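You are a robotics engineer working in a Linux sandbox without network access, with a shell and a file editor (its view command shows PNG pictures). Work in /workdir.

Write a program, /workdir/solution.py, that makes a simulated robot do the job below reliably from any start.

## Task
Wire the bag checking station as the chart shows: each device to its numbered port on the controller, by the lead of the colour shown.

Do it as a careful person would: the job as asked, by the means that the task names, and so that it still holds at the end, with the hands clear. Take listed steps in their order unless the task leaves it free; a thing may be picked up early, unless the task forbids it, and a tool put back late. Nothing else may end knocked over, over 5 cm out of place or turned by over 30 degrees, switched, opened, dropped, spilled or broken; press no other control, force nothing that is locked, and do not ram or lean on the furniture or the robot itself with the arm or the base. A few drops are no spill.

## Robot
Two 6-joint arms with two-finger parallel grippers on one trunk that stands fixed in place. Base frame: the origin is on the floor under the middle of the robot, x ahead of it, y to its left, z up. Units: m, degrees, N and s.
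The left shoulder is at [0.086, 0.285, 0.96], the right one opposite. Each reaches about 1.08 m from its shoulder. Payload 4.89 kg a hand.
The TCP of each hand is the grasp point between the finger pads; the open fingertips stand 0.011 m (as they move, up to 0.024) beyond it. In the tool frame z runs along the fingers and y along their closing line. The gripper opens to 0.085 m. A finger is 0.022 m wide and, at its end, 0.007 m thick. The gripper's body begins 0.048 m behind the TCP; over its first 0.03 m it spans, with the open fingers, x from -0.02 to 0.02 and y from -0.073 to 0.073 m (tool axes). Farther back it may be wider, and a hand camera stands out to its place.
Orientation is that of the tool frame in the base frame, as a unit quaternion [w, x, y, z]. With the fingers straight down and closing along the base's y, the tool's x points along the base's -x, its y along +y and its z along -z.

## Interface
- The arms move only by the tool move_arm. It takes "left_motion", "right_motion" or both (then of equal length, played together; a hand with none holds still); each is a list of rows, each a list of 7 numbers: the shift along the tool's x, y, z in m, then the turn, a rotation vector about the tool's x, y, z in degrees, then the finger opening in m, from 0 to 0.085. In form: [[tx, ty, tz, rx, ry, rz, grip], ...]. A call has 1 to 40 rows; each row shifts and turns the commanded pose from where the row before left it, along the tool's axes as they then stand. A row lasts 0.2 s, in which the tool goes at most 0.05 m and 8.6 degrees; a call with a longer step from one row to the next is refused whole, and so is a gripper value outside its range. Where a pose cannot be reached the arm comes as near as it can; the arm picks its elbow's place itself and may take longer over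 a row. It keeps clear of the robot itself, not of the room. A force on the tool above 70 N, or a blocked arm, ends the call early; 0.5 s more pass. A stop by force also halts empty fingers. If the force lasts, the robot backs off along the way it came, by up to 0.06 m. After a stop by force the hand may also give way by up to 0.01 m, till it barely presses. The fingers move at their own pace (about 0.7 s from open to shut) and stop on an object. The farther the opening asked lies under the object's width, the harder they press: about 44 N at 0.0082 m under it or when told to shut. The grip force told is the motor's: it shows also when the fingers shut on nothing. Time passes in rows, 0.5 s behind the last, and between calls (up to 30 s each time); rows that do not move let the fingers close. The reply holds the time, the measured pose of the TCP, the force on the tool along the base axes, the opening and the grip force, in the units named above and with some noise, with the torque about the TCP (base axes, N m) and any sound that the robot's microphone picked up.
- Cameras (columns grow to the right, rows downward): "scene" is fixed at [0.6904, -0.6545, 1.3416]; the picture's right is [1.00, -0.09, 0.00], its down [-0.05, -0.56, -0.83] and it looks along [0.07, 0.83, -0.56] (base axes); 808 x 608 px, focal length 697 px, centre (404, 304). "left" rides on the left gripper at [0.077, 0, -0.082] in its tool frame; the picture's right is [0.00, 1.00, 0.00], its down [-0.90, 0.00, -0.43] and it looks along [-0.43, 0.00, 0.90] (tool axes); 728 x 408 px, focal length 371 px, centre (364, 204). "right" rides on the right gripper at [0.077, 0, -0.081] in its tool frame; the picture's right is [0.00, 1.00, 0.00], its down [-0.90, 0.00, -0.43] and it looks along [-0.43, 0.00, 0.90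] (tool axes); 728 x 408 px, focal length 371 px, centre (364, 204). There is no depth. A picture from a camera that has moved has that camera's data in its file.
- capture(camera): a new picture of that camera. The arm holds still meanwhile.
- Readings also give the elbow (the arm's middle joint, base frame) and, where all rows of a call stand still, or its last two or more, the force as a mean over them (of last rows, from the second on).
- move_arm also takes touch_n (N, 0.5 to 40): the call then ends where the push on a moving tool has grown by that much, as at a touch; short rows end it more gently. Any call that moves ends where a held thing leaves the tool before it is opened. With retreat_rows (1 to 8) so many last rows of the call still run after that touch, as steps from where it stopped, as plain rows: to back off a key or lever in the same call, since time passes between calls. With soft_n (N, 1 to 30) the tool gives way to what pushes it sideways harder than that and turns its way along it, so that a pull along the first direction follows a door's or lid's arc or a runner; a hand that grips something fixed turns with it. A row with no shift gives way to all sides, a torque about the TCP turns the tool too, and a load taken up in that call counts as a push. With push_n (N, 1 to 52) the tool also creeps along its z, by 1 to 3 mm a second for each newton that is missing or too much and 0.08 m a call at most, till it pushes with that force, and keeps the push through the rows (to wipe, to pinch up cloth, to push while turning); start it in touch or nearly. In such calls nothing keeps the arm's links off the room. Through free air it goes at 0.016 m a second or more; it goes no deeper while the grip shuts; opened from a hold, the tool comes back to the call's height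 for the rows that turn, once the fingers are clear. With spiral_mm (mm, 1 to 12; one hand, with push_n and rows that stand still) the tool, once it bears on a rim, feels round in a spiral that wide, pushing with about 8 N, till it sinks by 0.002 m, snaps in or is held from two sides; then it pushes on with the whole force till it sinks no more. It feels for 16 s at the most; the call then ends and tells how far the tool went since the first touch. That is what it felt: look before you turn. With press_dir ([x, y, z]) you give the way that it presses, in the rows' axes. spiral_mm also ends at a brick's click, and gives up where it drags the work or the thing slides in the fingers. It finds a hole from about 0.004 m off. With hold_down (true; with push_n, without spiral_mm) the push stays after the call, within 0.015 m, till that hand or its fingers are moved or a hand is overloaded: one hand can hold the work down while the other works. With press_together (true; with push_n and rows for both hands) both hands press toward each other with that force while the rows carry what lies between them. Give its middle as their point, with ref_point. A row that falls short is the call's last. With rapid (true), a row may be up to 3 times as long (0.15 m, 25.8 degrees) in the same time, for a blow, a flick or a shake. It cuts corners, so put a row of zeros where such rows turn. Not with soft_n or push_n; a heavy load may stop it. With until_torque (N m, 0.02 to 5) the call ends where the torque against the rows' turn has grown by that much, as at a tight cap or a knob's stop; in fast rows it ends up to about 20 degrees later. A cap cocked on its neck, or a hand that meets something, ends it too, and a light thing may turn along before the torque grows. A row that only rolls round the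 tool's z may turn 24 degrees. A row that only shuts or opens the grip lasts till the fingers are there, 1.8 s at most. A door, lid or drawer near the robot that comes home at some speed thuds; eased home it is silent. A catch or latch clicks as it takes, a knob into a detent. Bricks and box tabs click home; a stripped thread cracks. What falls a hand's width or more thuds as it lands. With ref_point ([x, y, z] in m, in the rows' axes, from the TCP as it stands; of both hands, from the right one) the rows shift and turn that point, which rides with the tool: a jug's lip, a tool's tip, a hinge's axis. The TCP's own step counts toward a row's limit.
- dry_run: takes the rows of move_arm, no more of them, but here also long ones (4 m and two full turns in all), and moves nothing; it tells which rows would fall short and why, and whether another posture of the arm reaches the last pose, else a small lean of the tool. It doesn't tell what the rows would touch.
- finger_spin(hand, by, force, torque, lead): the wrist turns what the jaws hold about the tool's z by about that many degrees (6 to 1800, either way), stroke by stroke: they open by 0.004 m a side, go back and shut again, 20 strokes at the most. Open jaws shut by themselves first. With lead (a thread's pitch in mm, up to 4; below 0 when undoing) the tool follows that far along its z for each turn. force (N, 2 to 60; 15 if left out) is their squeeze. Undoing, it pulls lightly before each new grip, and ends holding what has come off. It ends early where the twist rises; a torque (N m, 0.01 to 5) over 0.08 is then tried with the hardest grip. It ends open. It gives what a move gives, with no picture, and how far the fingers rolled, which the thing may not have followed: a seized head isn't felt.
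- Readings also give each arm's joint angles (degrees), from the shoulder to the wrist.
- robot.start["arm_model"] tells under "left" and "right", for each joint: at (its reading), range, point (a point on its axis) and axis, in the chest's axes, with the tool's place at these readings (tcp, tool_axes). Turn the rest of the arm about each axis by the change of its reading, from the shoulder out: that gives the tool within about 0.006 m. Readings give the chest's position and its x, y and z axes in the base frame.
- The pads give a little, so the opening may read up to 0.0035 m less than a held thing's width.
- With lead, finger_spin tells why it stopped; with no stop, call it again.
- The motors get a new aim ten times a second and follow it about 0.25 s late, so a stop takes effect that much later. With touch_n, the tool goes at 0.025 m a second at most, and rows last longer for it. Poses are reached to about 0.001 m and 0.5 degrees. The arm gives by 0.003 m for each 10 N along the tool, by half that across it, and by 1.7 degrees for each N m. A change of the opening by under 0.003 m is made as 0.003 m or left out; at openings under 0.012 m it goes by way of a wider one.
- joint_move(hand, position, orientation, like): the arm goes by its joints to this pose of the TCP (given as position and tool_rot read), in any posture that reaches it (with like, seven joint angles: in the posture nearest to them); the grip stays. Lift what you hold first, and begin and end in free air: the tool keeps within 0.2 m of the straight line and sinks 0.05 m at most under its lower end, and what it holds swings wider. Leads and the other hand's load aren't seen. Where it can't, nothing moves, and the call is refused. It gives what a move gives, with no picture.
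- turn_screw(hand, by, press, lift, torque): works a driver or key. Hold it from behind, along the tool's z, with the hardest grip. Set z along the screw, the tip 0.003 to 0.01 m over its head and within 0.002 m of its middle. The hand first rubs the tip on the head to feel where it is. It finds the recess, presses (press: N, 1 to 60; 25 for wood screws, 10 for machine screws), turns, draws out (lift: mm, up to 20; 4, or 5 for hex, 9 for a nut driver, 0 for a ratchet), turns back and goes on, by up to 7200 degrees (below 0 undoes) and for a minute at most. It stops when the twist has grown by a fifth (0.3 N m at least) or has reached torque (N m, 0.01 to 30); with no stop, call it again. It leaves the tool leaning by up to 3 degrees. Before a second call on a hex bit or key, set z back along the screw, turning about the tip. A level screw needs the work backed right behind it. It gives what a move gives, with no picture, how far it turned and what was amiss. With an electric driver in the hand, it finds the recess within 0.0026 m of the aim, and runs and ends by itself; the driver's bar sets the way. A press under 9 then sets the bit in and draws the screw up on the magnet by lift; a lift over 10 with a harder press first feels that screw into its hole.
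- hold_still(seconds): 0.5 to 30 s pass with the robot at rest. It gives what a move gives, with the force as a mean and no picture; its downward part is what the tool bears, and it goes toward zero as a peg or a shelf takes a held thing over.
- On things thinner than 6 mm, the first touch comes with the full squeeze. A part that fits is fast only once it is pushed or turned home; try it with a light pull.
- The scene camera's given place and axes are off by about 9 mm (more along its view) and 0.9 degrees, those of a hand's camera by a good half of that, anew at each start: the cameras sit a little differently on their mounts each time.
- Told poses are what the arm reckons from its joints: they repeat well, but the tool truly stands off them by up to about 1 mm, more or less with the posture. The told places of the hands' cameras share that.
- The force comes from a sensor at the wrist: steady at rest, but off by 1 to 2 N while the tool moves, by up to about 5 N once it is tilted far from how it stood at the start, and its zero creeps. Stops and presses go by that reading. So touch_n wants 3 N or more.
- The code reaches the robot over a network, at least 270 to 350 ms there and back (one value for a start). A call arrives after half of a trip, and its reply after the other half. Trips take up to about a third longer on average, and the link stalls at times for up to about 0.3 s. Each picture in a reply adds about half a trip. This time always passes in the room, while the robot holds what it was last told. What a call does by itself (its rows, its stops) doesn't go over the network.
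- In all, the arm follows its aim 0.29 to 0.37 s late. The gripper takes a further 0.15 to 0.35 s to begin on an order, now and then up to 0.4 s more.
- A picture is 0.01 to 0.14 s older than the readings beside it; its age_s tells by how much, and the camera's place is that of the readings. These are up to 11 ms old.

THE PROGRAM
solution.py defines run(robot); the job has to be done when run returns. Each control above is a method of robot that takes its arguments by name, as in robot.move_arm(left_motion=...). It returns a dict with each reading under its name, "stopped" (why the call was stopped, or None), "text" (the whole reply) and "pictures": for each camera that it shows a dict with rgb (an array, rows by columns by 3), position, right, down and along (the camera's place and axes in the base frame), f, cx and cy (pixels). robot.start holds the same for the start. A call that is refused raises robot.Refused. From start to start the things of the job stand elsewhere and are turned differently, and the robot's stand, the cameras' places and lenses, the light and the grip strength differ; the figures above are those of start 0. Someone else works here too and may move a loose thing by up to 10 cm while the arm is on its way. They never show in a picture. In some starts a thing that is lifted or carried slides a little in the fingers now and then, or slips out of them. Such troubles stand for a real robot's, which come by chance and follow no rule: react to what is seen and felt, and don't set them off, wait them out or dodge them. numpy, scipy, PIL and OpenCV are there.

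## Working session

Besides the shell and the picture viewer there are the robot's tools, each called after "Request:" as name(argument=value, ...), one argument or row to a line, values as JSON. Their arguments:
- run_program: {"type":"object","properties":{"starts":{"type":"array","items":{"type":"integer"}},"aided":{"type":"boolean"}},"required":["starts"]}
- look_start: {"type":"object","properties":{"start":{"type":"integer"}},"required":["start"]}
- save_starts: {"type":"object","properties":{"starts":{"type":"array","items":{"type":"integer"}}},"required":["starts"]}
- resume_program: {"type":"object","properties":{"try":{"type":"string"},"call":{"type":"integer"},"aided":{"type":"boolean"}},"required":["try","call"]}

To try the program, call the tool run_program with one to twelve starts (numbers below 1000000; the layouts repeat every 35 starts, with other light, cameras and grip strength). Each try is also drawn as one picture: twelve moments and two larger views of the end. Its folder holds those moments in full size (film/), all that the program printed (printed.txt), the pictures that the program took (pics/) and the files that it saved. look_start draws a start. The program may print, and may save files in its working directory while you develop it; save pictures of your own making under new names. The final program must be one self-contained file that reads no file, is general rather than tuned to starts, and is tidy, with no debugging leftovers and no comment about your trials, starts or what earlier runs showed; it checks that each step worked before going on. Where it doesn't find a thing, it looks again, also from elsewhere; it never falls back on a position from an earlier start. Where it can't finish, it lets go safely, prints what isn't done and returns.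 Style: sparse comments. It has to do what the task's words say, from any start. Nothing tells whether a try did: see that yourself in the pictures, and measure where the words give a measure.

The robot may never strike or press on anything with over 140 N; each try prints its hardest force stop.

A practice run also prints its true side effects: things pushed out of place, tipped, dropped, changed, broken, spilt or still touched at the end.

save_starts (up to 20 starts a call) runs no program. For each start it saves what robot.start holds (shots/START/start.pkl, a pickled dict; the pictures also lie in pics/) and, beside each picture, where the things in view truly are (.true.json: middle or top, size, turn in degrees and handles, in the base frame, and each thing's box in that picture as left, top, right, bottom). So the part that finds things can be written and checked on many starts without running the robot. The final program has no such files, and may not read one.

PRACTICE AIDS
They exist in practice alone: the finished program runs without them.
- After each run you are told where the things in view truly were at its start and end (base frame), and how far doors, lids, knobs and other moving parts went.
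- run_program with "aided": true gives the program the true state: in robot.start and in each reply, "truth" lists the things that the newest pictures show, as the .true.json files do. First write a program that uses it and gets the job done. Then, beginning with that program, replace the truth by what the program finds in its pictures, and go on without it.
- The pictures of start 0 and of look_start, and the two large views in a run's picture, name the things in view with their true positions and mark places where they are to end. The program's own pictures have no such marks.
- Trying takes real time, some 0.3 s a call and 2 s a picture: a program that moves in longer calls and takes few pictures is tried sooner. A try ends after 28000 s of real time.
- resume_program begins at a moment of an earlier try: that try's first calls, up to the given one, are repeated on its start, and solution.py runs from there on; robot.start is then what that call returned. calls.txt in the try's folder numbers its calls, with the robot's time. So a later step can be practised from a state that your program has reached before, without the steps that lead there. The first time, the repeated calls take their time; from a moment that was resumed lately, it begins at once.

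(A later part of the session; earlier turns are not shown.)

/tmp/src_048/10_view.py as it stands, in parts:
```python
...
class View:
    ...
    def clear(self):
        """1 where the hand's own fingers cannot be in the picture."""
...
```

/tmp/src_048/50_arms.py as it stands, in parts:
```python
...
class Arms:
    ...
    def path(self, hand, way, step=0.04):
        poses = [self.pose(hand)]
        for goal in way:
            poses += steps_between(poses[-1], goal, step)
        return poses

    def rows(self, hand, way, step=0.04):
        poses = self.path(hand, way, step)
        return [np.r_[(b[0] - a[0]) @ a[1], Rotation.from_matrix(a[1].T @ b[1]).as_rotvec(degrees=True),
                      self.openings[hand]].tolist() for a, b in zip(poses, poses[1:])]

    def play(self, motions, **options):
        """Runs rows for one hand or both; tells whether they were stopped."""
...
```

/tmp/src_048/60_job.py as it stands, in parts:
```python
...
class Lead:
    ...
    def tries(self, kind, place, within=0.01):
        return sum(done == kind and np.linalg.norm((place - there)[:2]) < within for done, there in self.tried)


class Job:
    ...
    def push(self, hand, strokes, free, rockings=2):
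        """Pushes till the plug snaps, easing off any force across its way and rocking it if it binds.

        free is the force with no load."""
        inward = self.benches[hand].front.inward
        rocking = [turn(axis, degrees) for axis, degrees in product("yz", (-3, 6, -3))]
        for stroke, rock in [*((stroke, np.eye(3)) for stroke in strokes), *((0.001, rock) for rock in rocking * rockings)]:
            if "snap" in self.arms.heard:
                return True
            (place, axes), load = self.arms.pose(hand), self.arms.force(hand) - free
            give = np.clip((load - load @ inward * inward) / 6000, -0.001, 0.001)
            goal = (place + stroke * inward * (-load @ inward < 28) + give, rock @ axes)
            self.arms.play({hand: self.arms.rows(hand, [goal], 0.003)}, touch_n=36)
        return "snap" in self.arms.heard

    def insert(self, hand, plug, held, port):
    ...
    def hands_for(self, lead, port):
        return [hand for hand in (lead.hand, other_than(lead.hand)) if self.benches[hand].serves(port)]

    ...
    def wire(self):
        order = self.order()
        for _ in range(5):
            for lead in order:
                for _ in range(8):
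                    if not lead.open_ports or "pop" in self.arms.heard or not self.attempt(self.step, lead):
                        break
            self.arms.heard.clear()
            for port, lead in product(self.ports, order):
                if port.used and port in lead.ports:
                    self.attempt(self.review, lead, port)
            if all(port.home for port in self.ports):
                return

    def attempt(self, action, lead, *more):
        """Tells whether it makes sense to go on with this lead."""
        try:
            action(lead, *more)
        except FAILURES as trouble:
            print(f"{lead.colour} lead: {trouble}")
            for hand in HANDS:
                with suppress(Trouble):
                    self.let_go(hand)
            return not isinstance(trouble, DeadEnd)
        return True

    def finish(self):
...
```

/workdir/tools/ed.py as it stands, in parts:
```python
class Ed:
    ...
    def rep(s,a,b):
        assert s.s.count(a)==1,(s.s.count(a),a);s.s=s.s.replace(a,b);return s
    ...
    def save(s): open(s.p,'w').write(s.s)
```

```bash
cd /workdir && cat src/00_head.py src/50_arms.py && cat tools/ed.py tools/build.sh && grep -n "tries\|tried" src/*.py
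```

```text
"""Wires the bag checking station as its chart shows."""
from contextlib import suppress
from dataclasses import dataclass, field, replace
from functools import cache
from itertools import combinations, islice, permutations, product

import cv2
import numpy as np
from scipy import ndimage
from scipy.optimize import least_squares, linear_sum_assignment
from scipy.spatial import cKDTree
from scipy.spatial.transform import Rotation

HANDS = ("left", "right")
UP = np.array([0.0, 0.0, 1.0])


class Trouble(Exception):
    """A step did not work."""


class DeadEnd(Trouble):
    """The same step would not work a second time."""


# A picture that makes no sense may also upset the fitting.
FAILURES = (Trouble, ValueError, IndexError, cv2.error)


def other_than(hand):
    return HANDS[hand == "left"]


def turn(axis, degrees):
    return Rotation.from_euler(axis, degrees, degrees=True).as_matrix()


def toward(heading):
    return turn("z", heading)[:, 0]


def heading_of(vector):
    return float(np.degrees(np.arctan2(vector[1], vector[0])))


def wrap(degrees):
    return (degrees + 180) % 360 - 180


def tool_axes(heading, tilt):
    """Fingers down, leaning forward along the heading, the camera behind them."""
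    return turn("z", heading) @ turn("y", -tilt) @ np.diag([-1.0, 1.0, -1.0])


# ---------------------------------------------------------------- moving

def steps_between(start, goal, step):
    """Poses on the straight way from one pose to another, the goal last."""
    spin = Rotation.from_matrix(start[1].T @ goal[1]).as_rotvec()
    count = max(1, int(np.ceil(max(np.linalg.norm(goal[0] - start[0]) / step, np.degrees(np.linalg.norm(spin)) / 7.5))))
    return [(start[0] + (goal[0] - start[0]) * part, start[1] @ Rotation.from_rotvec(spin * part).as_matrix())
            for part in np.arange(1, count + 1) / count]


class Arms:
    def __init__(self, robot):
        self.robot, self.reading, self.heard = robot, robot.start, set()
        self.openings = dict.fromkeys(HANDS, 0.085)
        self.mounts = {hand: np.zeros(6) for hand in HANDS}

    def pose(self, hand):
        turned = Rotation.from_quat(np.roll(self.reading[f"{hand}_tool_rot"], -1))
        return np.array(self.reading[f"{hand}_position"]), turned.as_matrix()

    def width(self, hand):
        return self.reading[f"{hand}_gripper_width"]

    def force(self, hand):
        return np.array(self.reading[f"{hand}_wrist_force"])

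    def path(self, hand, way, step=0.04):
        poses = [self.pose(hand)]
        for goal in way:
            poses += steps_between(poses[-1], goal, step)
        return poses

    def rows(self, hand, way, step=0.04):
        poses = self.path(hand, way, step)
        return [np.r_[(b[0] - a[0]) @ a[1], Rotation.from_matrix(a[1].T @ b[1]).as_rotvec(degrees=True),
                      self.openings[hand]].tolist() for a, b in zip(poses, poses[1:])]

    def play(self, motions, **options):
        """Runs rows for one hand or both; tells whether they were stopped."""
        count = max(map(len, motions.values()))
        motions = {f"{hand}_motion": rows + [[0.0] * 6 + rows[-1][6:]] * (count - len(rows)) for hand, rows in motions.items()}
        for first in range(0, count, 40):
            try:
                self.reading = self.robot.move_arm(**{name: rows[first:first + 40] for name, rows in motions.items()}, **options)
            except self.robot.Refused as refusal:
                raise Trouble(f"a move was refused: {refusal}") from None
            self.listen(self.reading)
            if self.reading["stopped"]:
                return True
        return False

    def miss(self, hand, goal):
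        """How far the fingertips are from where this pose has them."""
        place, axes = self.pose(hand)
        return np.linalg.norm(place - goal[0]) + 0.05 * Rotation.from_matrix(axes.T @ goal[1]).magnitude()

    def go(self, ways, within=0.006, step=0.04, **options):
        """Takes each hand along its poses, through free air."""
        for _ in range(3):
            if self.play({hand: self.rows(hand, way, step) for hand, way in ways.items()}, **options):
                raise Trouble("a move was stopped: " + self.reading["stopped"])
            ways = {hand: way[-1:] for hand, way in ways.items() if self.miss(hand, way[-1]) > within}
            if not ways:
                return
        if any(self.miss(hand, way[-1]) > within + 0.003 for hand, way in ways.items()):
            raise Trouble("a pose was not reached")

    def feel(self, hand, shift, force=3.5, step=0.002):
        """Creeps on till a touch; tells whether there was one."""
        place, axes = self.pose(hand)
        return self.play({hand: self.rows(hand, [(place + shift, axes)], step)}, touch_n=force)

    def listen(self, reply):
        """A plug snaps as it goes home and pops as it comes out."""
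        self.heard |= {sound for sound in ("snap", "pop") if sound in str(reply.get("heard"))}

    def grip(self, hand, opening):
        self.openings[hand] = min(opening, 0.085)
        self.play({hand: [[0.0] * 6 + [self.openings[hand]]] * 2})

    def look(self, hand, like=None):
        """like is a view whose colour cast holds for this one too."""
        reply = self.robot.capture(camera=hand)
        self.listen(reply)
        view = View(reply["pictures"][hand], hand, self.mounts, self.pose(hand), self.width(hand))
        if like:
            view.kept["usual grey"] = usual_grey(like)
        return view
class Ed:
    def __init__(s,p): s.p='/workdir/'+p;s.s=open(s.p).read()
    def rep(s,a,b):
        assert s.s.count(a)==1,(s.s.count(a),a);s.s=s.s.replace(a,b);return s
    def between(s,a,b,new):
        assert s.s.count(a)==1,(s.s.count(a),a);i=s.s.index(a);j=s.s.index(b,i) if b else len(s.s);s.s=s.s[:i]+new+s.s[j:];return s
    def save(s): open(s.p,'w').write(s.s)
#!/bin/bash
cd /workdir; cat src/*.py "$@" > solution.py; python -c "import ast;ast.parse(open('solution.py').read())"; python -m pyflakes solution.py 2>/dev/null | head; wc -l solution.py
src/40_plan.py:237:        stretch, tries = cord[k - 2:k + 3], lead.tries("drag", cord[k], 0.02)
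src/40_plan.py:238:        if tries > 1 or bench.front.gap(cord[k]) > TABLE_DEPTH - 0.015 or any(
src/40_plan.py:251:            cost = 0.005 * k + 2 * slack + 0.004 * min(crowding, 200) + 0.3 * tries + 0.001 * pinches[0].tilt
src/40_plan.py:402:        tries, nearby = (self.lead.tries("lift", plug.place, within) for within in (0.01, 0.06))
src/40_plan.py:403:        holds = plug_holds(self.bench, self.views, plug) if tries < 3 else []
src/40_plan.py:404:        holds = holds[2 * tries:] or holds
src/40_plan.py:407:        hardship = 0.2 * tries + 0.1 * nearby + self.lead.tries("rolled", plug.place)
src/40_plan.py:423:        parts = (1.0, 0.5) if self.lead.tries("lift", self.plug.place, 0.12) > 1 else (1.0,)
src/60_job.py:10:    tried: list = field(default_factory=list)
src/60_job.py:24:    def tries(self, kind, place, within=0.01):
src/60_job.py:25:        return sum(done == kind and np.linalg.norm((place - there)[:2]) < within for done, there in self.tried)
src/60_job.py:199:            lead.tried.append(("rolled", plug.place))
src/60_job.py:304:        lead.tried.append(("drag", drag.site.place))
src/60_job.py:318:        lead.tried.append(("lift", lift.plug.place))
src/60_job.py:373:        hands = self.hands_for(lead, port) if lead.tries("pick", plug.place) + lead.tries("rolled", plug.place) < 2 else []
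src/60_job.py:377:        lead.tried.append(("pick", plug.place))
```

```bash
cd /workdir && cat src/40_plan.py && cat dev/hook.py
```

```text
# ---------------------------------------------------------------- planning

TILT = 20.0
# How far behind the front each tier of the station begins, and its height.
TIERS = ((0.0, 0.09), (0.008, 0.145), (0.022, 0.17))
# The free room to the left and to the right of the outermost ports, and before the boxes.
WALL_ROOM, SIDE_ROOM, TABLE_DEPTH = 0.17, 0.25, 0.28


@cache
def hand_points(opening):
    """Points all over the hand, in tool axes."""
    parts = finger_parts(opening) + [box_corners((-0.038, 0.038), (-0.03, 0.03), (-0.07, -0.15)),
                                     box_corners((-0.02, 0.02), (-0.045, 0.045), (-0.07, -0.15)),
                                     box_corners((-0.062, -0.03), (-0.022, 0.022), (-0.076, -0.125)),
                                     box_corners((0.055, 0.1), (-0.03, 0.03), (-0.065, -0.115))]
    points = np.vstack([np.linspace(a, b, 6) for part in parts for a, b in combinations(part, 2)])
    return points[np.unique(np.round(points / 0.004), axis=0, return_index=True)[1]]


class Linkage:
    """An arm's joints, to tell beforehand how it would stand."""

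    def __init__(self, start, hand):
        model, chest, axes = start["arm_model"][hand], np.array(start["chest position"]), np.array(start["chest axes"])
        real = np.ptp(model["range"], axis=1) > 0
        self.home, self.range = np.radians(model["at"])[real], np.radians(model["range"])[real]
        self.points, self.axes = chest + np.array(model["point"])[real] @ axes, np.array(model["axis"])[real] @ axes
        self.tool = chest + np.array(model["tcp"]) @ axes, (np.array(model["tool_axes"]) @ axes).T

    def stand(self, angles):
        turned, shift, points, axes = np.eye(3), np.zeros(3), [], []
        for angle, point, axis in zip(angles - self.home, self.points, self.axes):
            points.append(turned @ point + shift)
            axes.append(turned @ axis)
            turned = turned @ cv2.Rodrigues(axis * angle)[0]
            shift = points[-1] - turned @ point
        return np.array(points), np.array(axes), (turned @ self.tool[0] + shift, turned @ self.tool[1])

    def solve(self, pose, angles, margin=0.12):
        """The joint angles for a pose, sought from the given ones; None where it is out of reach."""
        for _ in range(25):
            points, axes, (place, tool) = self.stand(angles)
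            miss = np.r_[pose[0] - place, cv2.Rodrigues(pose[1] @ tool.T)[0].ravel()]
            if np.linalg.norm(miss) < 0.002:
                return angles if np.all((angles > self.range[:, 0] + margin) & (angles < self.range[:, 1] - margin)) else None
            slopes = np.c_[np.cross(axes, place - points), axes]
            step = slopes @ np.linalg.solve(slopes.T @ slopes + 1e-4 * np.eye(6), miss)
            angles = angles + step * min(1.0, 0.35 / np.abs(step).max())
        return None


@dataclass
class Bench:
    """The station as one hand knows it."""
    front: Front
    table: float
    ports: list
    arm: Linkage

    def at(self, along, gap, height):
        return self.front.at(along, self.table + height) - gap * self.front.inward

    def above(self, pose):
        """The pose raised to where the hand can pass over everything on the table."""
        return self.at(self.front.along(pose[0]), max(self.front.gap(pose[0]), 0.07), max(pose[0][2] - self.table, 0.17)), pose[1]

    def at_edge(self, plug):
        return self.front.gap(plug.place) > TABLE_DEPTH - 0.025

    def from_wall(self, points):
        return self.front.along(points).min() - self.front.along(self.ports[0].place) + WALL_ROOM

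    def room(self, pose, opening):
        """How far the hand in this pose stays from the boxes, the plugs in them and what stands beside them."""
        points = pose[0] + hand_points(round(opening, 3)) @ pose[1].T
        along, gap, height = self.front.along(points), self.front.gap(points), points[:, 2] - self.table
        blocks = [(gap + back, height - top) for back, top in TIERS]
        blocks.append((self.front.along(self.ports[-1].place) + SIDE_ROOM - along, height - 0.2))
        blocks += [(np.hypot(along - self.front.along(port.place), points[:, 2] - port.place[2]) - 0.009, gap - 0.035)
                   for port in self.ports if port.seated]
        return min(np.linalg.norm(np.maximum(blocks, 0), axis=1).min(), self.from_wall(points))

    def allows(self, poses, opening, spare=0.0):
        """Whether hand and arm get through these poses with this much to spare."""
        if min(self.room(pose, opening) for pose in poses) <= spare:
            return False
        angles = self.arm.home
        for pose in poses:
            angles = self.arm.solve(pose, angles) if spare else self.arm.solve(pose, angles, margin=-0.03)
            if angles is None or self.from_wall(self.arm.stand(angles)[0]) < 0.045 + spare:
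                return False
        return True

    def serves(self, port):
        """Whether the arm reaches the port with some bend left in it."""
        return self.arm.solve(Grasp(port.place + 0.015 * self.front.inward, self.front.heading, TILT, 0.016).pose(), self.arm.home) is not None

    def seat(self, port, colour):
        """The plug as it sits when it is home."""
        middle = self.front.at(self.front.along(port.place), port.place[2]) - self.front.inward * MODELS[port.shape].length / 2
        return Plug(colour, port.shape, np.r_[middle, self.front.heading, 0, 0])


class Clutter:
    """Tells where leads may be, leaving out the given pieces of the own one and what is thinner than thickness."""

    def __init__(self, views, place, own=None, left_out=(), colours=HUES, margin=0.0015, thickness=0.0):
        self.maps, self.level = [], place[2] + 0.005
        for view in views:
            scale = magnification(view, place)
            masks = {colour: cv2.morphologyEx(colour_mask(view, colour), cv2.MORPH_OPEN, disc(thickness / 2 * scale)) for colour in HUES}
            skipped, grown = cover(view, left_out, 0.002 * scale), disc(margin * scale)
            leads = np.max([mask * (colour in colours) & ~(skipped * (colour == own)) for colour, mask in masks.items()], 0)
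            self.maps.append((view, cv2.dilate(leads, grown), view.clear() & ~cv2.dilate(np.max(list(masks.values()), 0), grown)))

    def taken(self, points):
        """Low points may be hidden by the own lead; higher ones have to show a lead in every view."""
        shown, ruled_out = np.zeros((2, len(points)), bool)
        for view, leads, bare in self.maps:
            pixels = view.pixels(points)
            on = sample(leads, pixels) > 0.5
            shown |= on
            ruled_out |= np.where(points[:, 2] > self.level, ~on & (sample(view.clear(), pixels) > 0.5), sample(bare, pixels) > 0.5)
        return shown & ~ruled_out

    def footprint(self, bench, place):
        """What is taken round a place, as a search tree on the table's plane."""
        grid = box_corners(np.arange(-0.2, 0.2, 0.004), np.arange(-0.2, 0.2, 0.004), np.arange(0.002, 0.04, 0.005))
        grid += place * [1, 1, 0] + bench.table * UP
        grid = grid[bench.front.gap(grid) > 0]
        return cKDTree(grid[self.taken(grid), :2])


@dataclass
class Grasp:
    """point is where the middle between the fingertips goes."""
    point: np.ndarray
    heading: float
    tilt: float
    opening: float
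    crowding: float = 0.0

    def pose(self, back=0.0):
        axes = tool_axes(self.heading, self.tilt)
        return self.point - axes[:, 2] * (fingertip(self.opening) + back), axes

    def fits(self, bench, spare):
        return bench.allows([bench.above(self.pose(0.05)), self.pose(0.05), self.pose()], self.opening, spare)

    def swept(self, left, right):
        """Points that the fingers pass as they come down and shut on a thing reaching this far to each side."""
        outer = self.opening / 2 + 0.007
        across = np.r_[np.arange(-outer, -right, 0.0015), np.arange(outer, left, -0.0015)]
        local = box_corners(np.linspace(-0.011, 0.011, 9), across, np.arange(0, -0.045, -0.002))
        return self.point + local @ self.pose()[1].T


def plug_grasp(plug, play=0.008, shift=0.0):
    """A hold from which the plug can be pushed in, with this play on each side of it."""
    return Grasp(plug.place + turn("z", plug.heading) @ [-0.002, shift, -0.002], plug.heading, TILT, plug.model.width + 2 * play)


def plan_grasp(bench, views, plug, spare, earlier=()):
    """The least crowded way to take the plug for pushing it in, if there is a free one."""
    clutter, half = Clutter(views, plug.place, plug.colour, [*plug_parts(plug)[:2], *earlier]), plug.model.width / 2
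    over = box_corners(np.arange(-0.012, 0.027, 0.002), (-0.002, 0.002), (0.006, 0.009, 0.012))
    under = box_corners(np.arange(-0.013, 0.01, 0.001), (-half - 0.001, -half, half, half + 0.001), (-0.005, -0.003))
    grasps = []
    for play, shift in ((0.008, 0), (0.006, 0), (0.006, 0.003), (0.006, -0.003), (0.004, 0), (0.004, 0.0015), (0.004, -0.0015)):
        grasp = plug_grasp(plug, play, shift)
        passed = [grasp.swept(half - shift + 0.002, half + shift + 0.002), plug.points(over), plug.points(under)]
        grasp.crowding = clutter.taken(np.vstack(passed)).sum()
        if grasp.crowding <= 20 and grasp.fits(bench, spare):
            grasps.append(grasp)
    return min(grasps, key=lambda grasp: max(grasp.crowding, 3), default=None)


def plug_holds(bench, views, plug):
    """Ways to lift the plug just to lay it elsewhere; the fingertips stay above any cord beside it."""
    parts, half = plug_parts(plug)[:2], plug.model.width / 2
    cords, plugs = (Clutter(views, plug.place, plug.colour, parts, thickness=thickness) for thickness in (0.0, 0.01))
    holds = []
    for about, tilt, along in product((0, 180), (0.0, 15.0, 30.0, 45.0), (0.0, 0.008, -0.008)):
        heading, middle = wrap(plug.heading + about), plug.points([along, 0, 0]) * [1, 1, 0]
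        point = middle + 0.006 * (tilt > 0) * toward(heading) + (bench.table + 0.0015 + 0.011 * np.sin(np.radians(tilt))) * UP
        hold = Grasp(point, heading, tilt, plug.model.width + 0.009)
        if hold.fits(bench, 0.003):
            raised = tilt < 20 and cords.taken(hold.swept(half + 0.001, half + 0.001)).sum() > 20
            hold.point += 0.0027 * raised * UP
            swept = hold.swept(half + 0.002, half + 0.002)
            over = plug.points(box_corners(along + np.arange(-0.011, 0.0111, 0.001), (-0.002, 0, 0.002), (0.007, 0.01)))
            hold.crowding = (cords.taken(swept[swept[:, 2] > bench.table + 0.009 * raised]).sum() + 5 * plugs.taken(swept).sum()
                             + 5 * cords.taken(over).sum() + tilt ** 2 / 20 + 2000 * abs(along) + abs(heading) / 6)
            holds.append(hold)
    return sorted(holds, key=lambda hold: hold.crowding)


def trace_cord(view, views, colour, start, heading, table):
    """Points along a cord in one view, 5 mm apart; at a fork it keeps to what lies on the table."""
    maps = {each: cv2.GaussianBlur(evidence(each, colour), (0, 0), 1.0) for each in views}
    points, unseen = [view.on_plane(view.pixels(start), UP * (table + 0.002), UP)], 0
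    bends = np.arange(-48.0, 49.0, 4.0)
    ways = np.array([toward(bend) for bend in bends])
    while len(points) < 160 and unseen < 5:
        ahead = points[-1] + np.multiply.outer([0.003, 0.005, 0.007, 0.009, 0.012], ways @ turn("z", heading).T)
        levels = {each: sample(maps[each], each.pixels(ahead)) for each in views}
        lying = 0.6 * levels[view] + 0.4 * np.min(list(levels.values()), 0)
        best = np.argmax(ndimage.gaussian_filter1d(lying.mean(0), 1.5) - 0.15 * (bends / 48) ** 2)
        if levels[view][:, best].mean() < -0.2:
            break
        unseen = unseen + 1 if levels[view][1, best] < 0.1 else 0
        heading += bends[best]
        points.append(ahead[1, best])
    return np.array(points[:len(points) - unseen])


def cord_pieces(cord):
    return [point + box_corners(*[(-0.003, 0.003)] * 3) for point in cord]


@dataclass
class Site:
    """A place on a cord: how much cord runs to the plug, how much of that is slack, and the ways to pinch it."""
    place: np.ndarray
    length: float
    slack: float
    pinches: list
    cost: float


def cord_sites(bench, views, lead, cord):
    """Where the cord lies on the table and can be pinched."""
    sites = []
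    for k in range(4, len(cord) - 2, 2):
        stretch, tries = cord[k - 2:k + 3], lead.tries("drag", cord[k], 0.02)
        if tries > 1 or bench.front.gap(cord[k]) > TABLE_DEPTH - 0.015 or any(
                sample(evidence(view, lead.colour), view.pixels(stretch)).mean() < -0.1 for view in views):
            continue
        along, pinches = heading_of(stretch[-1] - stretch[0]), []
        for tilt, heading in product((0.0, 15.0, 30.0), sorted((along, wrap(along + 180)), key=abs)):
            point = cord[k] + 0.0075 * (tilt > 0) * toward(heading) + (0.011 * np.sin(np.radians(tilt)) - 0.0015) * UP
            pinch = Grasp(point, heading, tilt, 0.016)
            if bench.room(pinch.pose(), pinch.opening) > 0.006:
                pinches.append(pinch)
        if pinches:
            clutter = Clutter(views, cord[k], lead.colour, cord_pieces(cord[max(0, k - 8):k + 9]), margin=0.001)
            crowding = clutter.taken(pinches[0].swept(0.003, 0.003)).sum()
            slack = 0.005 * k - np.linalg.norm(cord[k] - cord[0])
            cost = 0.005 * k + 2 * slack + 0.004 * min(crowding, 200) + 0.3 * tries + 0.001 * pinches[0].tilt
            sites.append(Site(cord[k], 0.005 * k, slack, pinches, cost))
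    chosen = []
    for site in sorted(sites, key=lambda site: site.cost):
        if len(chosen) < 4 and all(abs(site.length - other.length) > 0.025 for other in chosen):
            site.pinches = [pinch for pinch in site.pinches if pinch.fits(bench, 0.005)]
            chosen += [site] * bool(site.pinches)
    return chosen


@dataclass
class Drag:
    """The pinched cord is lifted, swung round its plug and drawn away from it."""
    plug: Plug
    site: Site
    swing: float
    draw: float
    pinches: list

    @property
    def arm(self):
        return (self.site.place - self.plug.place) * [1, 1, 0]

    def shift(self, swing, draw):
        return turn("z", swing) @ self.arm * (1 + draw / np.linalg.norm(self.arm)) - self.arm

    def end(self):
        return self.site.place + self.shift(self.swing, self.draw + self.site.slack / 2)

    def way(self, pose):
        lift, draw = np.clip(0.35 * self.site.length, 0.015, 0.09), self.draw + self.site.slack / 2
        short = lift ** 2 / (2 * np.linalg.norm(self.arm))
        stages = [(0, 0, 0.012), *((swing, -short, lift) for swing in np.linspace(0, self.swing, 4)),
                  (self.swing, draw - short, lift), (self.swing, draw, 0.015)]
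        return [(self.site.place + self.shift(swing, out) + turn("z", swing) @ (pose[0] - self.site.place) + up * UP,
                 turn("z", swing) @ pose[1]) for swing, out, up in stages]

    def landed(self, part=1.0):
        """The plug afterwards, if it makes this part of the turn."""
        way = turn("z", self.swing) @ self.arm / np.linalg.norm(self.arm)
        trailing = wrap(heading_of(-self.arm) - self.plug.heading) * min(1.0, self.site.length / 0.15)
        heading = wrap(self.plug.heading + part * (self.swing + trailing))
        return Plug(self.plug.colour, self.plug.shape, np.r_[self.plug.place + self.draw * way, heading, 0, 0])


@dataclass
class Lift:
    """The plug itself is lifted and laid down elsewhere."""
    plug: Plug
    shift: np.ndarray
    swing: float
    pinches: list

    def way(self, pose):
        return [(self.plug.place + part * self.shift + turn("z", part * self.swing) @ (pose[0] - self.plug.place) + up * UP,
                 turn("z", part * self.swing) @ pose[1]) for part, up in ((0, 0.045), (0.5, 0.045), (1, 0.045), (1, 0.0005))]

    def landed(self, part=1.0):
        """The plug afterwards, if its cord lets it keep this part of the move."""
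        heading = wrap(self.plug.heading + part * self.swing)
        return Plug(self.plug.colour, self.plug.shape, np.r_[self.plug.place + part * self.shift, heading, 0, 0])


def overhang(bench, views, colour):
    """Where a cord runs over the table's edge, if one does."""
    rim = bench.at(np.arange(*(bench.front.along(bench.ports[k].place) + beyond for k, beyond in ((0, -0.1), (-1, 0.15))), 0.001),
                   TABLE_DEPTH + 0.012, 0.002)
    levels = ndimage.gaussian_filter1d(sum(sample(colour_mask(view, colour), view.pixels(rim)) for view in views), 3.0)
    return rim[np.argmax(levels)] if levels.max() > 0.3 else None


def hanging_pinch(views, colour, rim):
    """A pinch square to the hanging cord, close behind its plug."""
    grid = rim + np.moveaxis(np.mgrid[-0.14:0.02:0.002, -0.14:0.14:0.002, -0.38:0.04:0.003], 0, -1)
    shown = np.all([sample(cv2.dilate(colour_mask(view, colour), disc(1)), view.pixels(grid)) > 0.5 for view in views], 0)
    if shown.sum() < 30:
        raise Trouble("nothing was seen to hang from the table")
    pieces = ndimage.label(ndimage.maximum_filter(shown, 5))[0] * shown
    cord = grid[pieces == np.argmax(np.bincount(pieces[shown]))]
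    reach = np.linalg.norm(cord - rim, axis=1)
    length = max(0.85 * reach.max() - 0.04, min(reach.max(), 0.03))
    middle, higher = (cord[np.argsort(np.abs(reach - each))[:60]].mean(0) for each in (length, length - 0.05))
    way = (higher - middle) / max(np.linalg.norm(higher - middle), 1e-6)
    heading, tilt = heading_of(way * [1, 1 - way[2] ** 2, 0] + [0.4, 0, 0]), np.clip(np.degrees(np.arcsin(way[2])), 0, 45)
    return Grasp(middle + 0.015 * tool_axes(heading, tilt)[:, 2], heading, tilt, 0.05)


def haul_way(bench, views, lead, pinch):
    """Takes a hanging plug up and lays it in the open, pointing toward its port."""
    front, (start, axes) = bench.front, pinch.pose()
    goal, other = (front.along(port.place) for port in sorted(lead.ports, key=lambda port: bool(port.seated)))
    heading, middle = front.heading + 100 * np.sign(goal - other), bench.at((goal + other) / 2, 0.15, 0.0)
    taken = Clutter(views, middle, colours=set(HUES) - {lead.colour}).footprint(bench, middle)

    def cost(spot):
        plug = spot - np.outer((0.02, 0.04, 0.06), toward(heading))
        return 0.2 * abs(front.gap(spot) - 0.12) - min(0.03, taken.query(plug[:, :2])[0].min())

    spots = [bench.at(along, gap, 0.015) for along in np.linspace(goal, other, 21)[3:13] for gap in (0.09, 0.12, 0.15, 0.18)]
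    for spot in sorted(spots, key=cost):
        way = [(bench.at(front.along(start), TABLE_DEPTH + 0.07, start[2] - bench.table), axes),
               (bench.at(front.along(start), TABLE_DEPTH + 0.07, 0.13), tool_axes(pinch.heading, pinch.tilt / 2)),
               Grasp(spot + 0.08 * UP, heading, 0, 0).pose(), Grasp(spot, heading, 0, 0).pose()]
        if bench.allows(way, 0.02, 0.003):
            return way
    raise DeadEnd("there is no room to lay the hanging plug")


class Remedies:
    """The ways to get a plug that cannot be taken as it lies into the open, each with a cost."""

    def __init__(self, bench, views, lead, plug):
        self.bench, self.views, self.lead, self.plug = bench, views, lead, plug
        boot = plug.points([-plug.model.length / 2 - 0.011, 0, 0])
        self.cord = max((trace_cord(view, views, plug.colour, boot, plug.heading + 180, bench.table) for view in views), key=len)
        self.near_edge = np.clip((bench.front.gap(self.cord).max() - TABLE_DEPTH + 0.06) / 0.04, 0, 1)
        wired, parts = {port.seated for port in bench.ports} - {plug.colour}, plug_parts(plug) + cord_pieces(self.cord[:24])
        self.wired, self.others, self.own, self.plugs = (
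            Clutter(views, plug.place, plug.colour, parts, colours, thickness=thickness).footprint(bench, plug.place)
            for colours, thickness in ((wired, 0.0), (set(HUES) - {plug.colour}, 0.0), ([plug.colour], 0.0), (HUES, 0.01)))

    def overdrawn(self, place, goal, length):
        """Whether a place this far along the cord cannot go to the goal because the lead's other end is plugged in."""
        sure = max(self.lead.span + 0.05, 0.005 * len(self.cord) - 0.05) - length
        return any(port.seated and np.linalg.norm(goal - port.place) > max(sure, np.linalg.norm(place - port.place))
                   for port in self.lead.ports)

    def landing(self, landed, floppy):
        line = landed.points(np.outer((-0.025, -0.012, 0, 0.012, 0.026), [1, 0, 0]))[:, :2]
        others, own = (max(0.0, 1 - tree.query(line)[0].min() / 0.03) for tree in (self.others, self.own))
        return ((0.6 - 0.3 * floppy) * others + 0.6 * (1 - floppy) * own + 0.004 * max(0.0, abs(landed.heading) - 100)
                + 8 * max(0.0, self.bench.front.gap(landed.place) - TABLE_DEPTH + 0.06) + 12 * max(0.0, 0.03 - self.room(landed)))

    def room(self, landed):
        return self.bench.room(plug_grasp(landed).pose(), 0.032)

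    def drags(self):
        for site, swing, draw in product(cord_sites(self.bench, self.views, self.lead, self.cord),
                                         np.arange(-90, 91, 15.0), (0.03, 0.05, 0.07, 0.09, 0.12)):
            drag = Drag(self.plug, site, swing, draw, site.pinches)
            end, landed, floppy = drag.end(), drag.landed(), min(1.0, site.length / 0.2)
            if self.bench.front.gap(end) < TABLE_DEPTH + 0.01 and not self.overdrawn(site.place, end, site.length):
                passed = [self.cord[:round(site.length / 0.005)], np.linspace(self.plug.place, landed.place, 25),
                          np.linspace(site.place, end, 25)]
                snags = sum(self.wired.query(line[:, :2])[0].min() < 0.004 for line in passed)
                yield (0.2 + site.cost + 0.2 * snags + 0.5 * np.linalg.norm(end - site.place) + self.landing(landed, floppy)
                       + self.near_edge * (0.1 + 3 * draw) + 0.003 * floppy * max(0.0, abs(swing) - 45)
                       + 12 * max(0.0, 0.015 - self.room(drag.landed(1 - 0.6 * floppy)))), drag

    def lifts(self):
        plug = self.plug
        tries, nearby = (self.lead.tries("lift", plug.place, within) for within in (0.01, 0.06))
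        holds = plug_holds(self.bench, self.views, plug) if tries < 3 else []
        holds = holds[2 * tries:] or holds
        holds = [hold for hold in holds if hold.crowding < holds[0].crowding + 30]
        # A rolled plug stays rolled in the fingers; drawn by its cord it is free to turn.
        hardship = 0.2 * tries + 0.1 * nearby + self.lead.tries("rolled", plug.place)
        tail = self.cord[20] if len(self.cord) > 20 else plug.points([-0.125, 0, 0])
        steps = np.arange(-0.12, 0.121, 0.015)
        for x, y, swing in product(steps, steps, (-40, 0, 40)) if holds else ():
            shift = np.array([x, y, 0.0])
            lift = Lift(plug, shift, wrap(heading_of(plug.place + shift - tail) - plug.heading) + swing, holds)
            backward = np.linalg.norm(plug.place - tail) - np.linalg.norm(plug.place + shift - tail)
            if (0.02 * min(1 + nearby, 4) < np.hypot(x, y) < 0.15 and self.bench.front.gap(plug.place + shift) > 0.05
                    and not self.overdrawn(plug.place, plug.place + shift, 0.0)):
                buries = self.plugs.query(np.linspace(tail, plug.place + shift, 20)[8:, :2])[0].min() < 0.008
                yield (0.0015 * holds[0].crowding + hardship + np.hypot(x, y) + 3 * max(0.0, backward)
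                       + 0.002 * abs(swing) + 0.0005 * abs(lift.swing) + 0.2 * buries + self.landing(lift.landed(), 0.0)), lift

    def best(self, takers):
        """The cheapest remedy that the arm has room for, with one pinch; after it one of the takers should get the plug."""
        least, best = np.inf, None
        parts = (1.0, 0.5) if self.lead.tries("lift", self.plug.place, 0.12) > 1 else (1.0,)
        for cost, remedy in sorted([*self.drags(), *self.lifts()], key=lambda item: item[0]):
            for part in parts:
                if cost < least and not any(plug_grasp(remedy.landed(part)).fits(taker, 0.006) for taker in takers):
                    cost += 0.4 * part
            for pinch in remedy.pinches:
                if cost < least and self.bench.allows(remedy.way(pinch.pose()), pinch.opening, 0.003):
                    least, best = cost, replace(remedy, pinches=[pinch])
        return best


# ---------------- development logging
import pickle, time as _time
class _Rec:
    def __init__(s, robot): s.r = robot; s.start = robot.start; s.Refused = robot.Refused; s.log = [('start', {}, s.strip(robot.start))]; s.n = 0
    def strip(s, r):
        r = dict(r)
        if r.get('pictures'): r['pictures'] = {c: {k: v for k, v in p.items() if k != 'rgb'} for c, p in r['pictures'].items()}
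        return r
    def __getattr__(s, name):
        def call(**kw):
            r = getattr(s.r, name)(**kw); s.log.append((name, kw, s.strip(r))); _N[0] = len(s.log) - 1; _LAST[0] = r
            return r
        return call
_N = [0]; _LAST = [None]; _OUT = []
def _f(x):
    if isinstance(x, Plug): return f"{x.colour[0]}({x.pose[0]:.4f},{x.pose[1]:.4f},{x.pose[2]:.4f} h{x.pose[3]:.0f} p{x.pose[4]:.0f} r{x.pose[5]:.0f} f{x.fit:.2f})"
    if isinstance(x, Grasp): return f"G({x.point[0]:.3f},{x.point[1]:.3f} h{x.heading:.0f} t{x.tilt:.0f} w{x.opening:.3f} c{x.crowding:.0f})"
    if isinstance(x, Drag): return f"D(s{x.site.length:.3f} {_f(x.pinches[0])} swing{x.swing:.0f} draw{x.draw} -> {_f(x.landed())})"
    if isinstance(x, Lift): return f"L({_f(x.pinches[0])} swing{x.swing:.0f} draw0 -> {_f(x.landed())})"
    if isinstance(x, Port): return f"P({x.place[1]:.4f},{x.place[2]:.4f})"
    if isinstance(x, Lead): return x.colour
    if isinstance(x, (View, Bench, Front, Job, Arms, Remedies)): return ''
    if isinstance(x, np.ndarray): return str(np.round(x, 4).tolist()) if x.size < 5 else f'[{len(x)}]'
    if isinstance(x, (list, tuple)): return ' '.join(filter(None, map(_f, x[:4])))
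    if isinstance(x, float): return f'{x:.4f}'
    return str(x)
def _say(*a): _OUT.append(f'{_N[0]:3d} ' + ' '.join(map(str, a)))
def _spy(owner, name, args=False, result=True, pre=False, post=None):
    get = owner.get if isinstance(owner, dict) else lambda n: getattr(owner, n, None)
    f = get(name)
    if f is None: return
    def g(*a, **k):
        if pre: _say(name.upper(), _f([x for x in a if _f(x)]))
        try: r = f(*a, **k)
        except Exception as e:
            if not getattr(e, 'said', 0): _say('  !!', name, e if isinstance(e, Trouble) else __import__('traceback').format_exc()); e.said = 1
            raise
        if result: _say(' ', name, _f(a) if args else '', '->', _f(r), post(*a) if post else '')
        return r
    owner.__setitem__(name, g) if isinstance(owner, dict) else setattr(owner, name, g)
_G = globals()
for _n in ('find_plugs', 'plan_grasp', 'look_again', 'fit_held', 'sight_port', 'cord_offset', 'overhang', 'hanging_pinch'): _spy(_G, _n)
for _n in ('step', 'connect', 'press_home'): _spy(Job, _n, result=False, pre=True)
_spy(Remedies, 'best'); _spy(Job, 'order')
for _n in ('haul', 'lift', 'drag', 'pick', 'carry', 'insert'): _spy(Job, _n, result=False)
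_spy(Job, 'review', result=False); _spy(Job, 'stands_out', args=True); _spy(_G, 'plug_in_port')
_spy(Job, 'come_down'); _spy(Job, 'touch_table', post=lambda s, h: s.benches[h].table)
_spy(Arms, 'grip', args=True, post=lambda s, h, o: (s.width(h), s.reading[h + '_gripper_force']))
_spy(Arms, 'feel', post=lambda s, h, *a: f"{s.pose(h)[0]} F{s.reading[h + '_wrist_force']}")
_play = Arms.play
def _p(s, m, **o):
    r = _play(s, m, **o); h = list(m)[0]
    if 'push_n' in o or s.reading.get('heard') or o.get('touch_n') == 36 or (r and o.get('touch_n', 99) > 5): _say('  play', 'spiral' if 'push_n' in o else o.get('touch_n'), s.pose(h)[0], s.reading[h + '_wrist_force'], s.reading.get('heard'), (s.reading['stopped'] or '')[26:90])
    return r
Arms.play = _p
_wire = Job.wire
def _w(j):
    pickle.dump((j.arms.mounts, {h: (b.front.point, b.front.heading, b.table) for h, b in j.benches.items()}, [(p.place, p.shape, p.on_controller) for p in j.ports]), open('state.pkl', 'wb'))
    _say('LEADS', [(int(l.number), l.colour, _f(l.ports)) for l in j.leads]); _wire(j)
Job.wire = _w
_run = run
def run(robot):
    rec = _Rec(robot)
    try: _run(rec)
    finally:
        _say('END t', _LAST[0].get('t'), 'cpu', round(_time.process_time(), 1))
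        pickle.dump(rec.log, open('log.pkl', 'wb')); open('trace.txt', 'w').write('\n'.join(_OUT) + '\n')
```

```bash
cd /workdir && ls runs | tail -5 && ls runs/050* | head -20 && d=$(ls -d runs/050*/*277* 2>/dev/null | head -1); echo $d; grep -n -B14 -A14 "70" $d/trace.txt | grep -A30 -B16 "force" | head -70
```

```text
050_start270
050_start272
050_start274
050_start277
050_start278
runs/050_start246:
calls.txt
film
film.png
log.pkl
pics
printed.txt
solution.py
state.pkl
trace.txt

runs/050_start247:
calls.txt
film
film.png
log.pkl
pics
printed.txt
solution.py
state.pkl
grep: /trace.txt: No such file or directory
```

```bash
cd /workdir && grep -n -B12 -A22 "PRESS_HOME" runs/050_start277/trace.txt | cut -c1-230 | head -90
```

```text
265-385   play 36 [0.855  0.0839 0.7974] [-4.4, 0.0, -1.0] None 
266-386   play 36 [0.8584 0.0841 0.7977] [-16.8, -3.8, 0.1] None 
267-387   play 36 [0.8619 0.084  0.7975] [-13.0, -0.3, 0.3] snap 
268-388   grip right 0.0280 -> None (0.028, 0.0)
269-392   plug_in_port  -> r(0.8701,0.5041,0.7767 h3 p-1 r0 f0.96) 
270-392   stands_out left r(0.8706,0.5055,0.7768 h0 p0 r0 f0.00) -> 0.0005 
271-394   plug_in_port  -> b(0.8714,0.3654,0.7765 h0 p-1 r-0 f0.96) 
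272-394   stands_out left b(0.8708,0.3654,0.7766 h0 p0 r0 f0.00) -> -0.0006 
273-397   plug_in_port  -> y(0.8713,0.1852,0.7768 h1 p-0 r0 f0.99) 
274-397   stands_out left y(0.8711,0.1855,0.7768 h0 p0 r0 f0.00) -> -0.0002 
275-400   plug_in_port  -> r(0.8687,0.1355,0.7768 h-0 p0 r0 f0.99) 
276-400   stands_out left r(0.8712,0.1355,0.7767 h0 p0 r0 f0.00) -> 0.0024 
277:402 PRESS_HOME left r(0.8712,0.1355,0.7767 h0 p0 r0 f0.00) P(0.1356,0.7767)
278-403   grip left 0.0240 -> None (0.024, 0.0)
279-405   grip left 0.0000 -> None (0.0056, 23.9)
280-406   play 36 [0.8297 0.1355 0.7942] [-9.5, 1.9, 0.3] None 
281-407   play 36 [0.8304 0.1355 0.7943] [-17.2, 2.4, 1.9] None 
282-408   play 36 [0.8306 0.1354 0.7945] [-25.5, 3.7, 2.8] None 
283-409   play 36 [0.8279 0.1351 0.7896] [12.1, 2.4, 1.8] None d): the force on the tool passed its limit at 70 N (the readings
284-410   play 36 [0.8273 0.1348 0.7888] [3.9, 3.1, 1.5] None 
285-411   play 36 [0.8277 0.1346 0.7878] [-6.5, 2.7, 0.0] None 
286-412   play 36 [0.8275 0.1347 0.7861] [-9.7, 1.6, 0.5] None 
287-413   play 36 [0.8291 0.1347 0.7877] [-6.5, 1.7, 0.2] None 
288-414   play 36 [0.8283 0.1346 0.7865] [-11.7, 2.1, 0.1] None 
289-415   play 36 [0.8288 0.1355 0.7854] [-13.3, 2.6, 0.6] None 
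290-416   play 36 [0.8289 0.1342 0.7854] [-15.6, 1.0, 0.8] None 
291-417   play 36 [0.829  0.1348 0.7846] [-19.4, 2.0, 0.6] None 
292-418   play 36 [0.8285 0.1342 0.784 ] [-22.0, 1.9, 0.6] None 
293-419   play 36 [0.8307 0.1349 0.7851] [-19.9, 2.5, 0.4] None 
294-420   play 36 [0.8305 0.1348 0.7833] [-24.0, 1.8, 0.6] None 
295-421   play 36 [0.8305 0.1357 0.7832] [-25.9, 3.2, 0.7] None 
296-422   play 36 [0.8309 0.1343 0.7835] [-27.0, -0.6, 0.8] None 
297-423   play 36 [0.8313 0.1349 0.7828] [-30.3, 1.9, 0.3] None 
298-424   grip left 0.0152 -> None (0.0148, 0.0)
299-427   plug_in_port  -> r(0.8682,0.1355,0.7768 h-0 p1 r-0 f0.99) 
300-427   stands_out left r(0.8712,0.1355,0.7767 h0 p0 r0 f0.00) -> 0.0029 
301:428 PRESS_HOME left r(0.8712,0.1355,0.7767 h0 p0 r0 f0.00) P(0.1356,0.7767)
302-429   grip left 0.0240 -> None (0.024, 0.0)
303-431   grip left 0.0000 -> None (0.0024, 25.7)
304-432   play 36 [0.83   0.135  0.7952] [-7.5, 1.8, 1.1] None 
305-433   play 36 [0.8318 0.134  0.7944] [-12.1, 2.2, 0.6] None 
306-434   play 36 [0.8337 0.1346 0.7938] [-14.5, 1.6, 1.2] None 
307-435   play 36 [0.8351 0.1335 0.7942] [-21.1, 2.8, 2.4] None 
308-436   play 36 [0.8362 0.1337 0.7945] [-24.9, 2.7, 0.7] None 
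309-437   play 36 [0.8376 0.1338 0.7945] [-32.9, 3.4, 3.2] None 
310-438   play 36 [0.8371 0.1341 0.794 ] [-32.5, 3.5, 1.0] None 
311-439   play 36 [0.8391 0.1341 0.7954] [-28.1, 3.8, 4.5] None 
312-440   play 36 [0.8389 0.1346 0.7953] [-31.9, 4.0, 2.4] None 
313-441   play 36 [0.839  0.1358 0.7956] [-31.2, 7.6, 3.3] None 
314-442   play 36 [0.8392 0.134  0.7964] [-30.9, 1.2, 2.2] None 
315-443   play 36 [0.8391 0.1353 0.7966] [-32.1, 5.7, 4.2] None 
316-444   play 36 [0.8382 0.1355 0.7961] [-33.1, 3.1, 0.9] None 
317-445   play 36 [0.8401 0.1355 0.7988] [-27.6, 3.7, 6.0] None 
318-446   play 36 [0.8396 0.1355 0.7979] [-32.2, 2.2, 3.7] None 
319-447   play 36 [0.8396 0.1366 0.7984] [-32.9, 4.2, 1.7] None 
320-448   play 36 [0.8395 0.1346 0.7989] [-31.9, 1.3, 4.4] None 
321-449   play 36 [0.8395 0.1358 0.799 ] [-32.3, 2.6, 3.9] None 
322-450   grip left 0.0136 -> None (0.014, 0.2)
323-453   plug_in_port  -> r(0.8704,0.1352,0.7768 h0 p1 r-0 f0.99) 
```

```bash
cd /workdir && python - <<'EOF'
import sys; sys.path.insert(0,'tools')
from ed import Ed
e=Ed('src/60_job.py')
e.rep('''        hands = self.hands_for(lead, port) if lead.tries("pick", plug.place) + lead.tries("rolled", plug.place) < 2 else []
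''','''        hands = [] if lead.tries("pick", plug.place) else self.hands_for(lead, port)
''')
e.rep('''            for lead in order:
                for _ in range(8):
                    if not lead.open_ports or "pop" in self.arms.heard or not self.attempt(self.step, lead):
                        break
''','''            for lead, loose in product(order, (2, 1)):
                for _ in range(9):
                    if len(lead.open_ports) != loose or "pop" in self.arms.heard or not self.attempt(self.step, lead):
                        break
''')
e.rep('''            return not isinstance(trouble, DeadEnd)
        return True
''','''            if isinstance(trouble, DeadEnd):
                lead.tried.clear()
                return False
        return True
''')
e.rep('''            self.arms.play({hand: self.arms.rows(hand, [goal], 0.003)}, touch_n=36)
''','''            if self.arms.play({hand: self.arms.rows(hand, [goal], 0.003)}, touch_n=36):
                break
''')
e.save()
EOF
diff /tmp/src_048/60_job.py src/60_job.py; tools/build.sh dev/hook.py
# how often was a first pick at a place followed by a pick at the same place, and what ended the first
grep -h "!! " runs/04[5-9]_*/trace.txt runs/050_*/trace.txt | sed 's/^ *[0-9]* *//' | sort | uniq -c | sort -rn
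```

```text
243c243,244
<             self.arms.play({hand: self.arms.rows(hand, [goal], 0.003)}, touch_n=36)
---
>             if self.arms.play({hand: self.arms.rows(hand, [goal], 0.003)}, touch_n=36):
>                 break
373c374
<         hands = self.hands_for(lead, port) if lead.tries("pick", plug.place) + lead.tries("rolled", plug.place) < 2 else []
---
>         hands = [] if lead.tries("pick", plug.place) else self.hands_for(lead, port)
462,464c463,465
<             for lead in order:
<                 for _ in range(8):
<                     if not lead.open_ports or "pop" in self.arms.heard or not self.attempt(self.step, lead):
---
>             for lead, loose in product(order, (2, 1)):
>                 for _ in range(9):
>                     if len(lead.open_ports) != loose or "pop" in self.arms.heard or not self.attempt(self.step, lead):
482c483,485
<             return not isinstance(trouble, DeadEnd)
---
>             if isinstance(trouble, DeadEnd):
>                 lead.tried.clear()
>                 return False
1885 solution.py
      8 !! pick the fingers did not get the plug by its sides
      6 !! pick there is no room to take the plug
      5 !! come_down the fingers came down on something
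      4 !! pick the plug does not lie flat
      2 !! pick the fingers did not get the plug
      2 !! lift the fingers did not get the plug
      2 !! drag a move was stopped: stopped in row 10 (right hand): the force on the tool changed by as much as was asked; the commanded pose now lies on the row's line, as far along as the tool got
      1 !! lift a move was stopped: stopped in row 8 (right hand): the force on the tool changed by as much as was asked; the commanded pose now lies on the row's line, as far along as the tool got
      1 !! lift a move was stopped: stopped in row 8 (left hand): the force on the tool changed by as much as was asked; the commanded pose now lies on the row's line, as far along as the tool got
      1 !! lift a move was stopped: stopped in row 6 (left hand): the force on the tool changed by as much as was asked; the commanded pose now lies on the row's line, as far along as the tool got
      1 !! lift a move was stopped: stopped in row 10 (left hand): the force on the tool changed by as much as was asked; the commanded pose now lies on the row's line, as far along as the tool got
      1 !! insert the arm has no room for its way
```

Request:
run_program(
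  starts=[309,318],
)

```text
start 309: the program ran to its end; ended at 795 s after 352 calls; force stops 0; side effects: none; picture: runs/051_start309/film.png
truly, at the start (base frame, m): blue lead middle [0.746, 0.319, 0.743]; blue plug middle [0.67, 0.205, 0.747], turned 156.0 degrees; blue plug middle [0.714, 0.186, 0.747], turned 156.0 degrees; yellow lead middle [0.752, -0.107, 0.743]; yellow plug middle [0.675, 0.044, 0.747], turned 26.0 degrees; yellow plug middle [0.719, 0.047, 0.747], turned 13.0 degrees; red lead middle [0.84, 0.395, 0.744]; red plug middle [0.821, 0.238, 0.747], turned 171.0 degrees; red plug middle [0.868, 0.231, 0.747], turned 171.0 degrees; green lead middle [0.807, -0.147, 0.744]; green plug middle [0.792, -0.015, 0.747], turned -7.0 degrees; green plug middle [0.829, -0.01, 0.747], turned 2.0 degrees
truly, at the end (base frame, m): blue lead middle [0.742, 0.259, 0.758]; blue plug middle [0.872, 0.185, 0.778], turned -90.0 degrees; blue plug middle [0.872, 0.315, 0.778], turned -90.0 degrees; yellow lead middle [0.784, -0.022, 0.767]; yellow plug middle [0.871, 0.135, 0.778], turned 90.0 degrees; yellow plug middle [0.87, -0.235, 0.779], turned -90.0 degrees; red lead middle [0.736, 0.262, 0.758]; red plug middle [0.87, 0.085, 0.778], turned -91.0 degrees; red plug middle [0.87, 0.455, 0.778], turned -89.0 degrees; green lead middle [0.744, -0.019, 0.758]; green plug middle [0.872, 0.035, 0.778], turned -89.0 degrees; green plug middle [0.872, -0.095, 0.778], turned -91.0 degrees; cracked wheel middle [0.771, -0.64, 0.824], turned -90.0 degrees

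start 318: the program ran to its end; ended at 588 s after 262 calls; force stops 0; side effects: none; picture: runs/051_start318/film.png
truly, at the start (base frame, m): blue lead middle [0.614, 0.34, 0.743]; blue plug middle [0.634, 0.204, 0.747], turned -161.0 degrees; blue plug middle [0.68, 0.22, 0.747], turned -161.0 degrees; yellow lead middle [0.685, -0.136, 0.743]; yellow plug middle [0.662, 0.028, 0.747], turned -1.0 degrees; yellow plug middle [0.71, 0.027, 0.747], turned -1.0 degrees; red lead middle [0.729, 0.386, 0.743]; red plug middle [0.804, 0.239, 0.747], turned -145.0 degrees; red plug middle [0.843, 0.267, 0.747], turned -145.0 degrees; green lead middle [0.857, 0.008, 0.743]; green plug middle [0.812, 0.123, 0.747], turned 30.0 degrees; green plug middle [0.854, 0.148, 0.747], turned 30.0 degrees
truly, at the end (base frame, m): blue lead middle [0.741, 0.301, 0.76]; blue plug middle [0.873, 0.235, 0.778], turned -90.0 degrees; blue plug middle [0.872, 0.365, 0.777], turned -90.0 degrees; yellow lead middle [0.775, 0.001, 0.756]; yellow plug middle [0.87, 0.185, 0.778], turned 90.0 degrees; yellow plug middle [0.87, -0.184, 0.778], turned -93.0 degrees; red lead middle [0.762, 0.319, 0.765]; red plug middle [0.87, 0.505, 0.779], turned -89.0 degrees; red plug middle [0.871, 0.135, 0.778], turned -91.0 degrees; green lead middle [0.827, -0.073, 0.779]; green plug middle [0.871, 0.083, 0.778], turned -83.0 degrees; green plug middle [0.872, -0.047, 0.778], turned -85.0 degrees; cracked wheel middle [0.771, -0.59, 0.824], turned -90.0 degrees
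```

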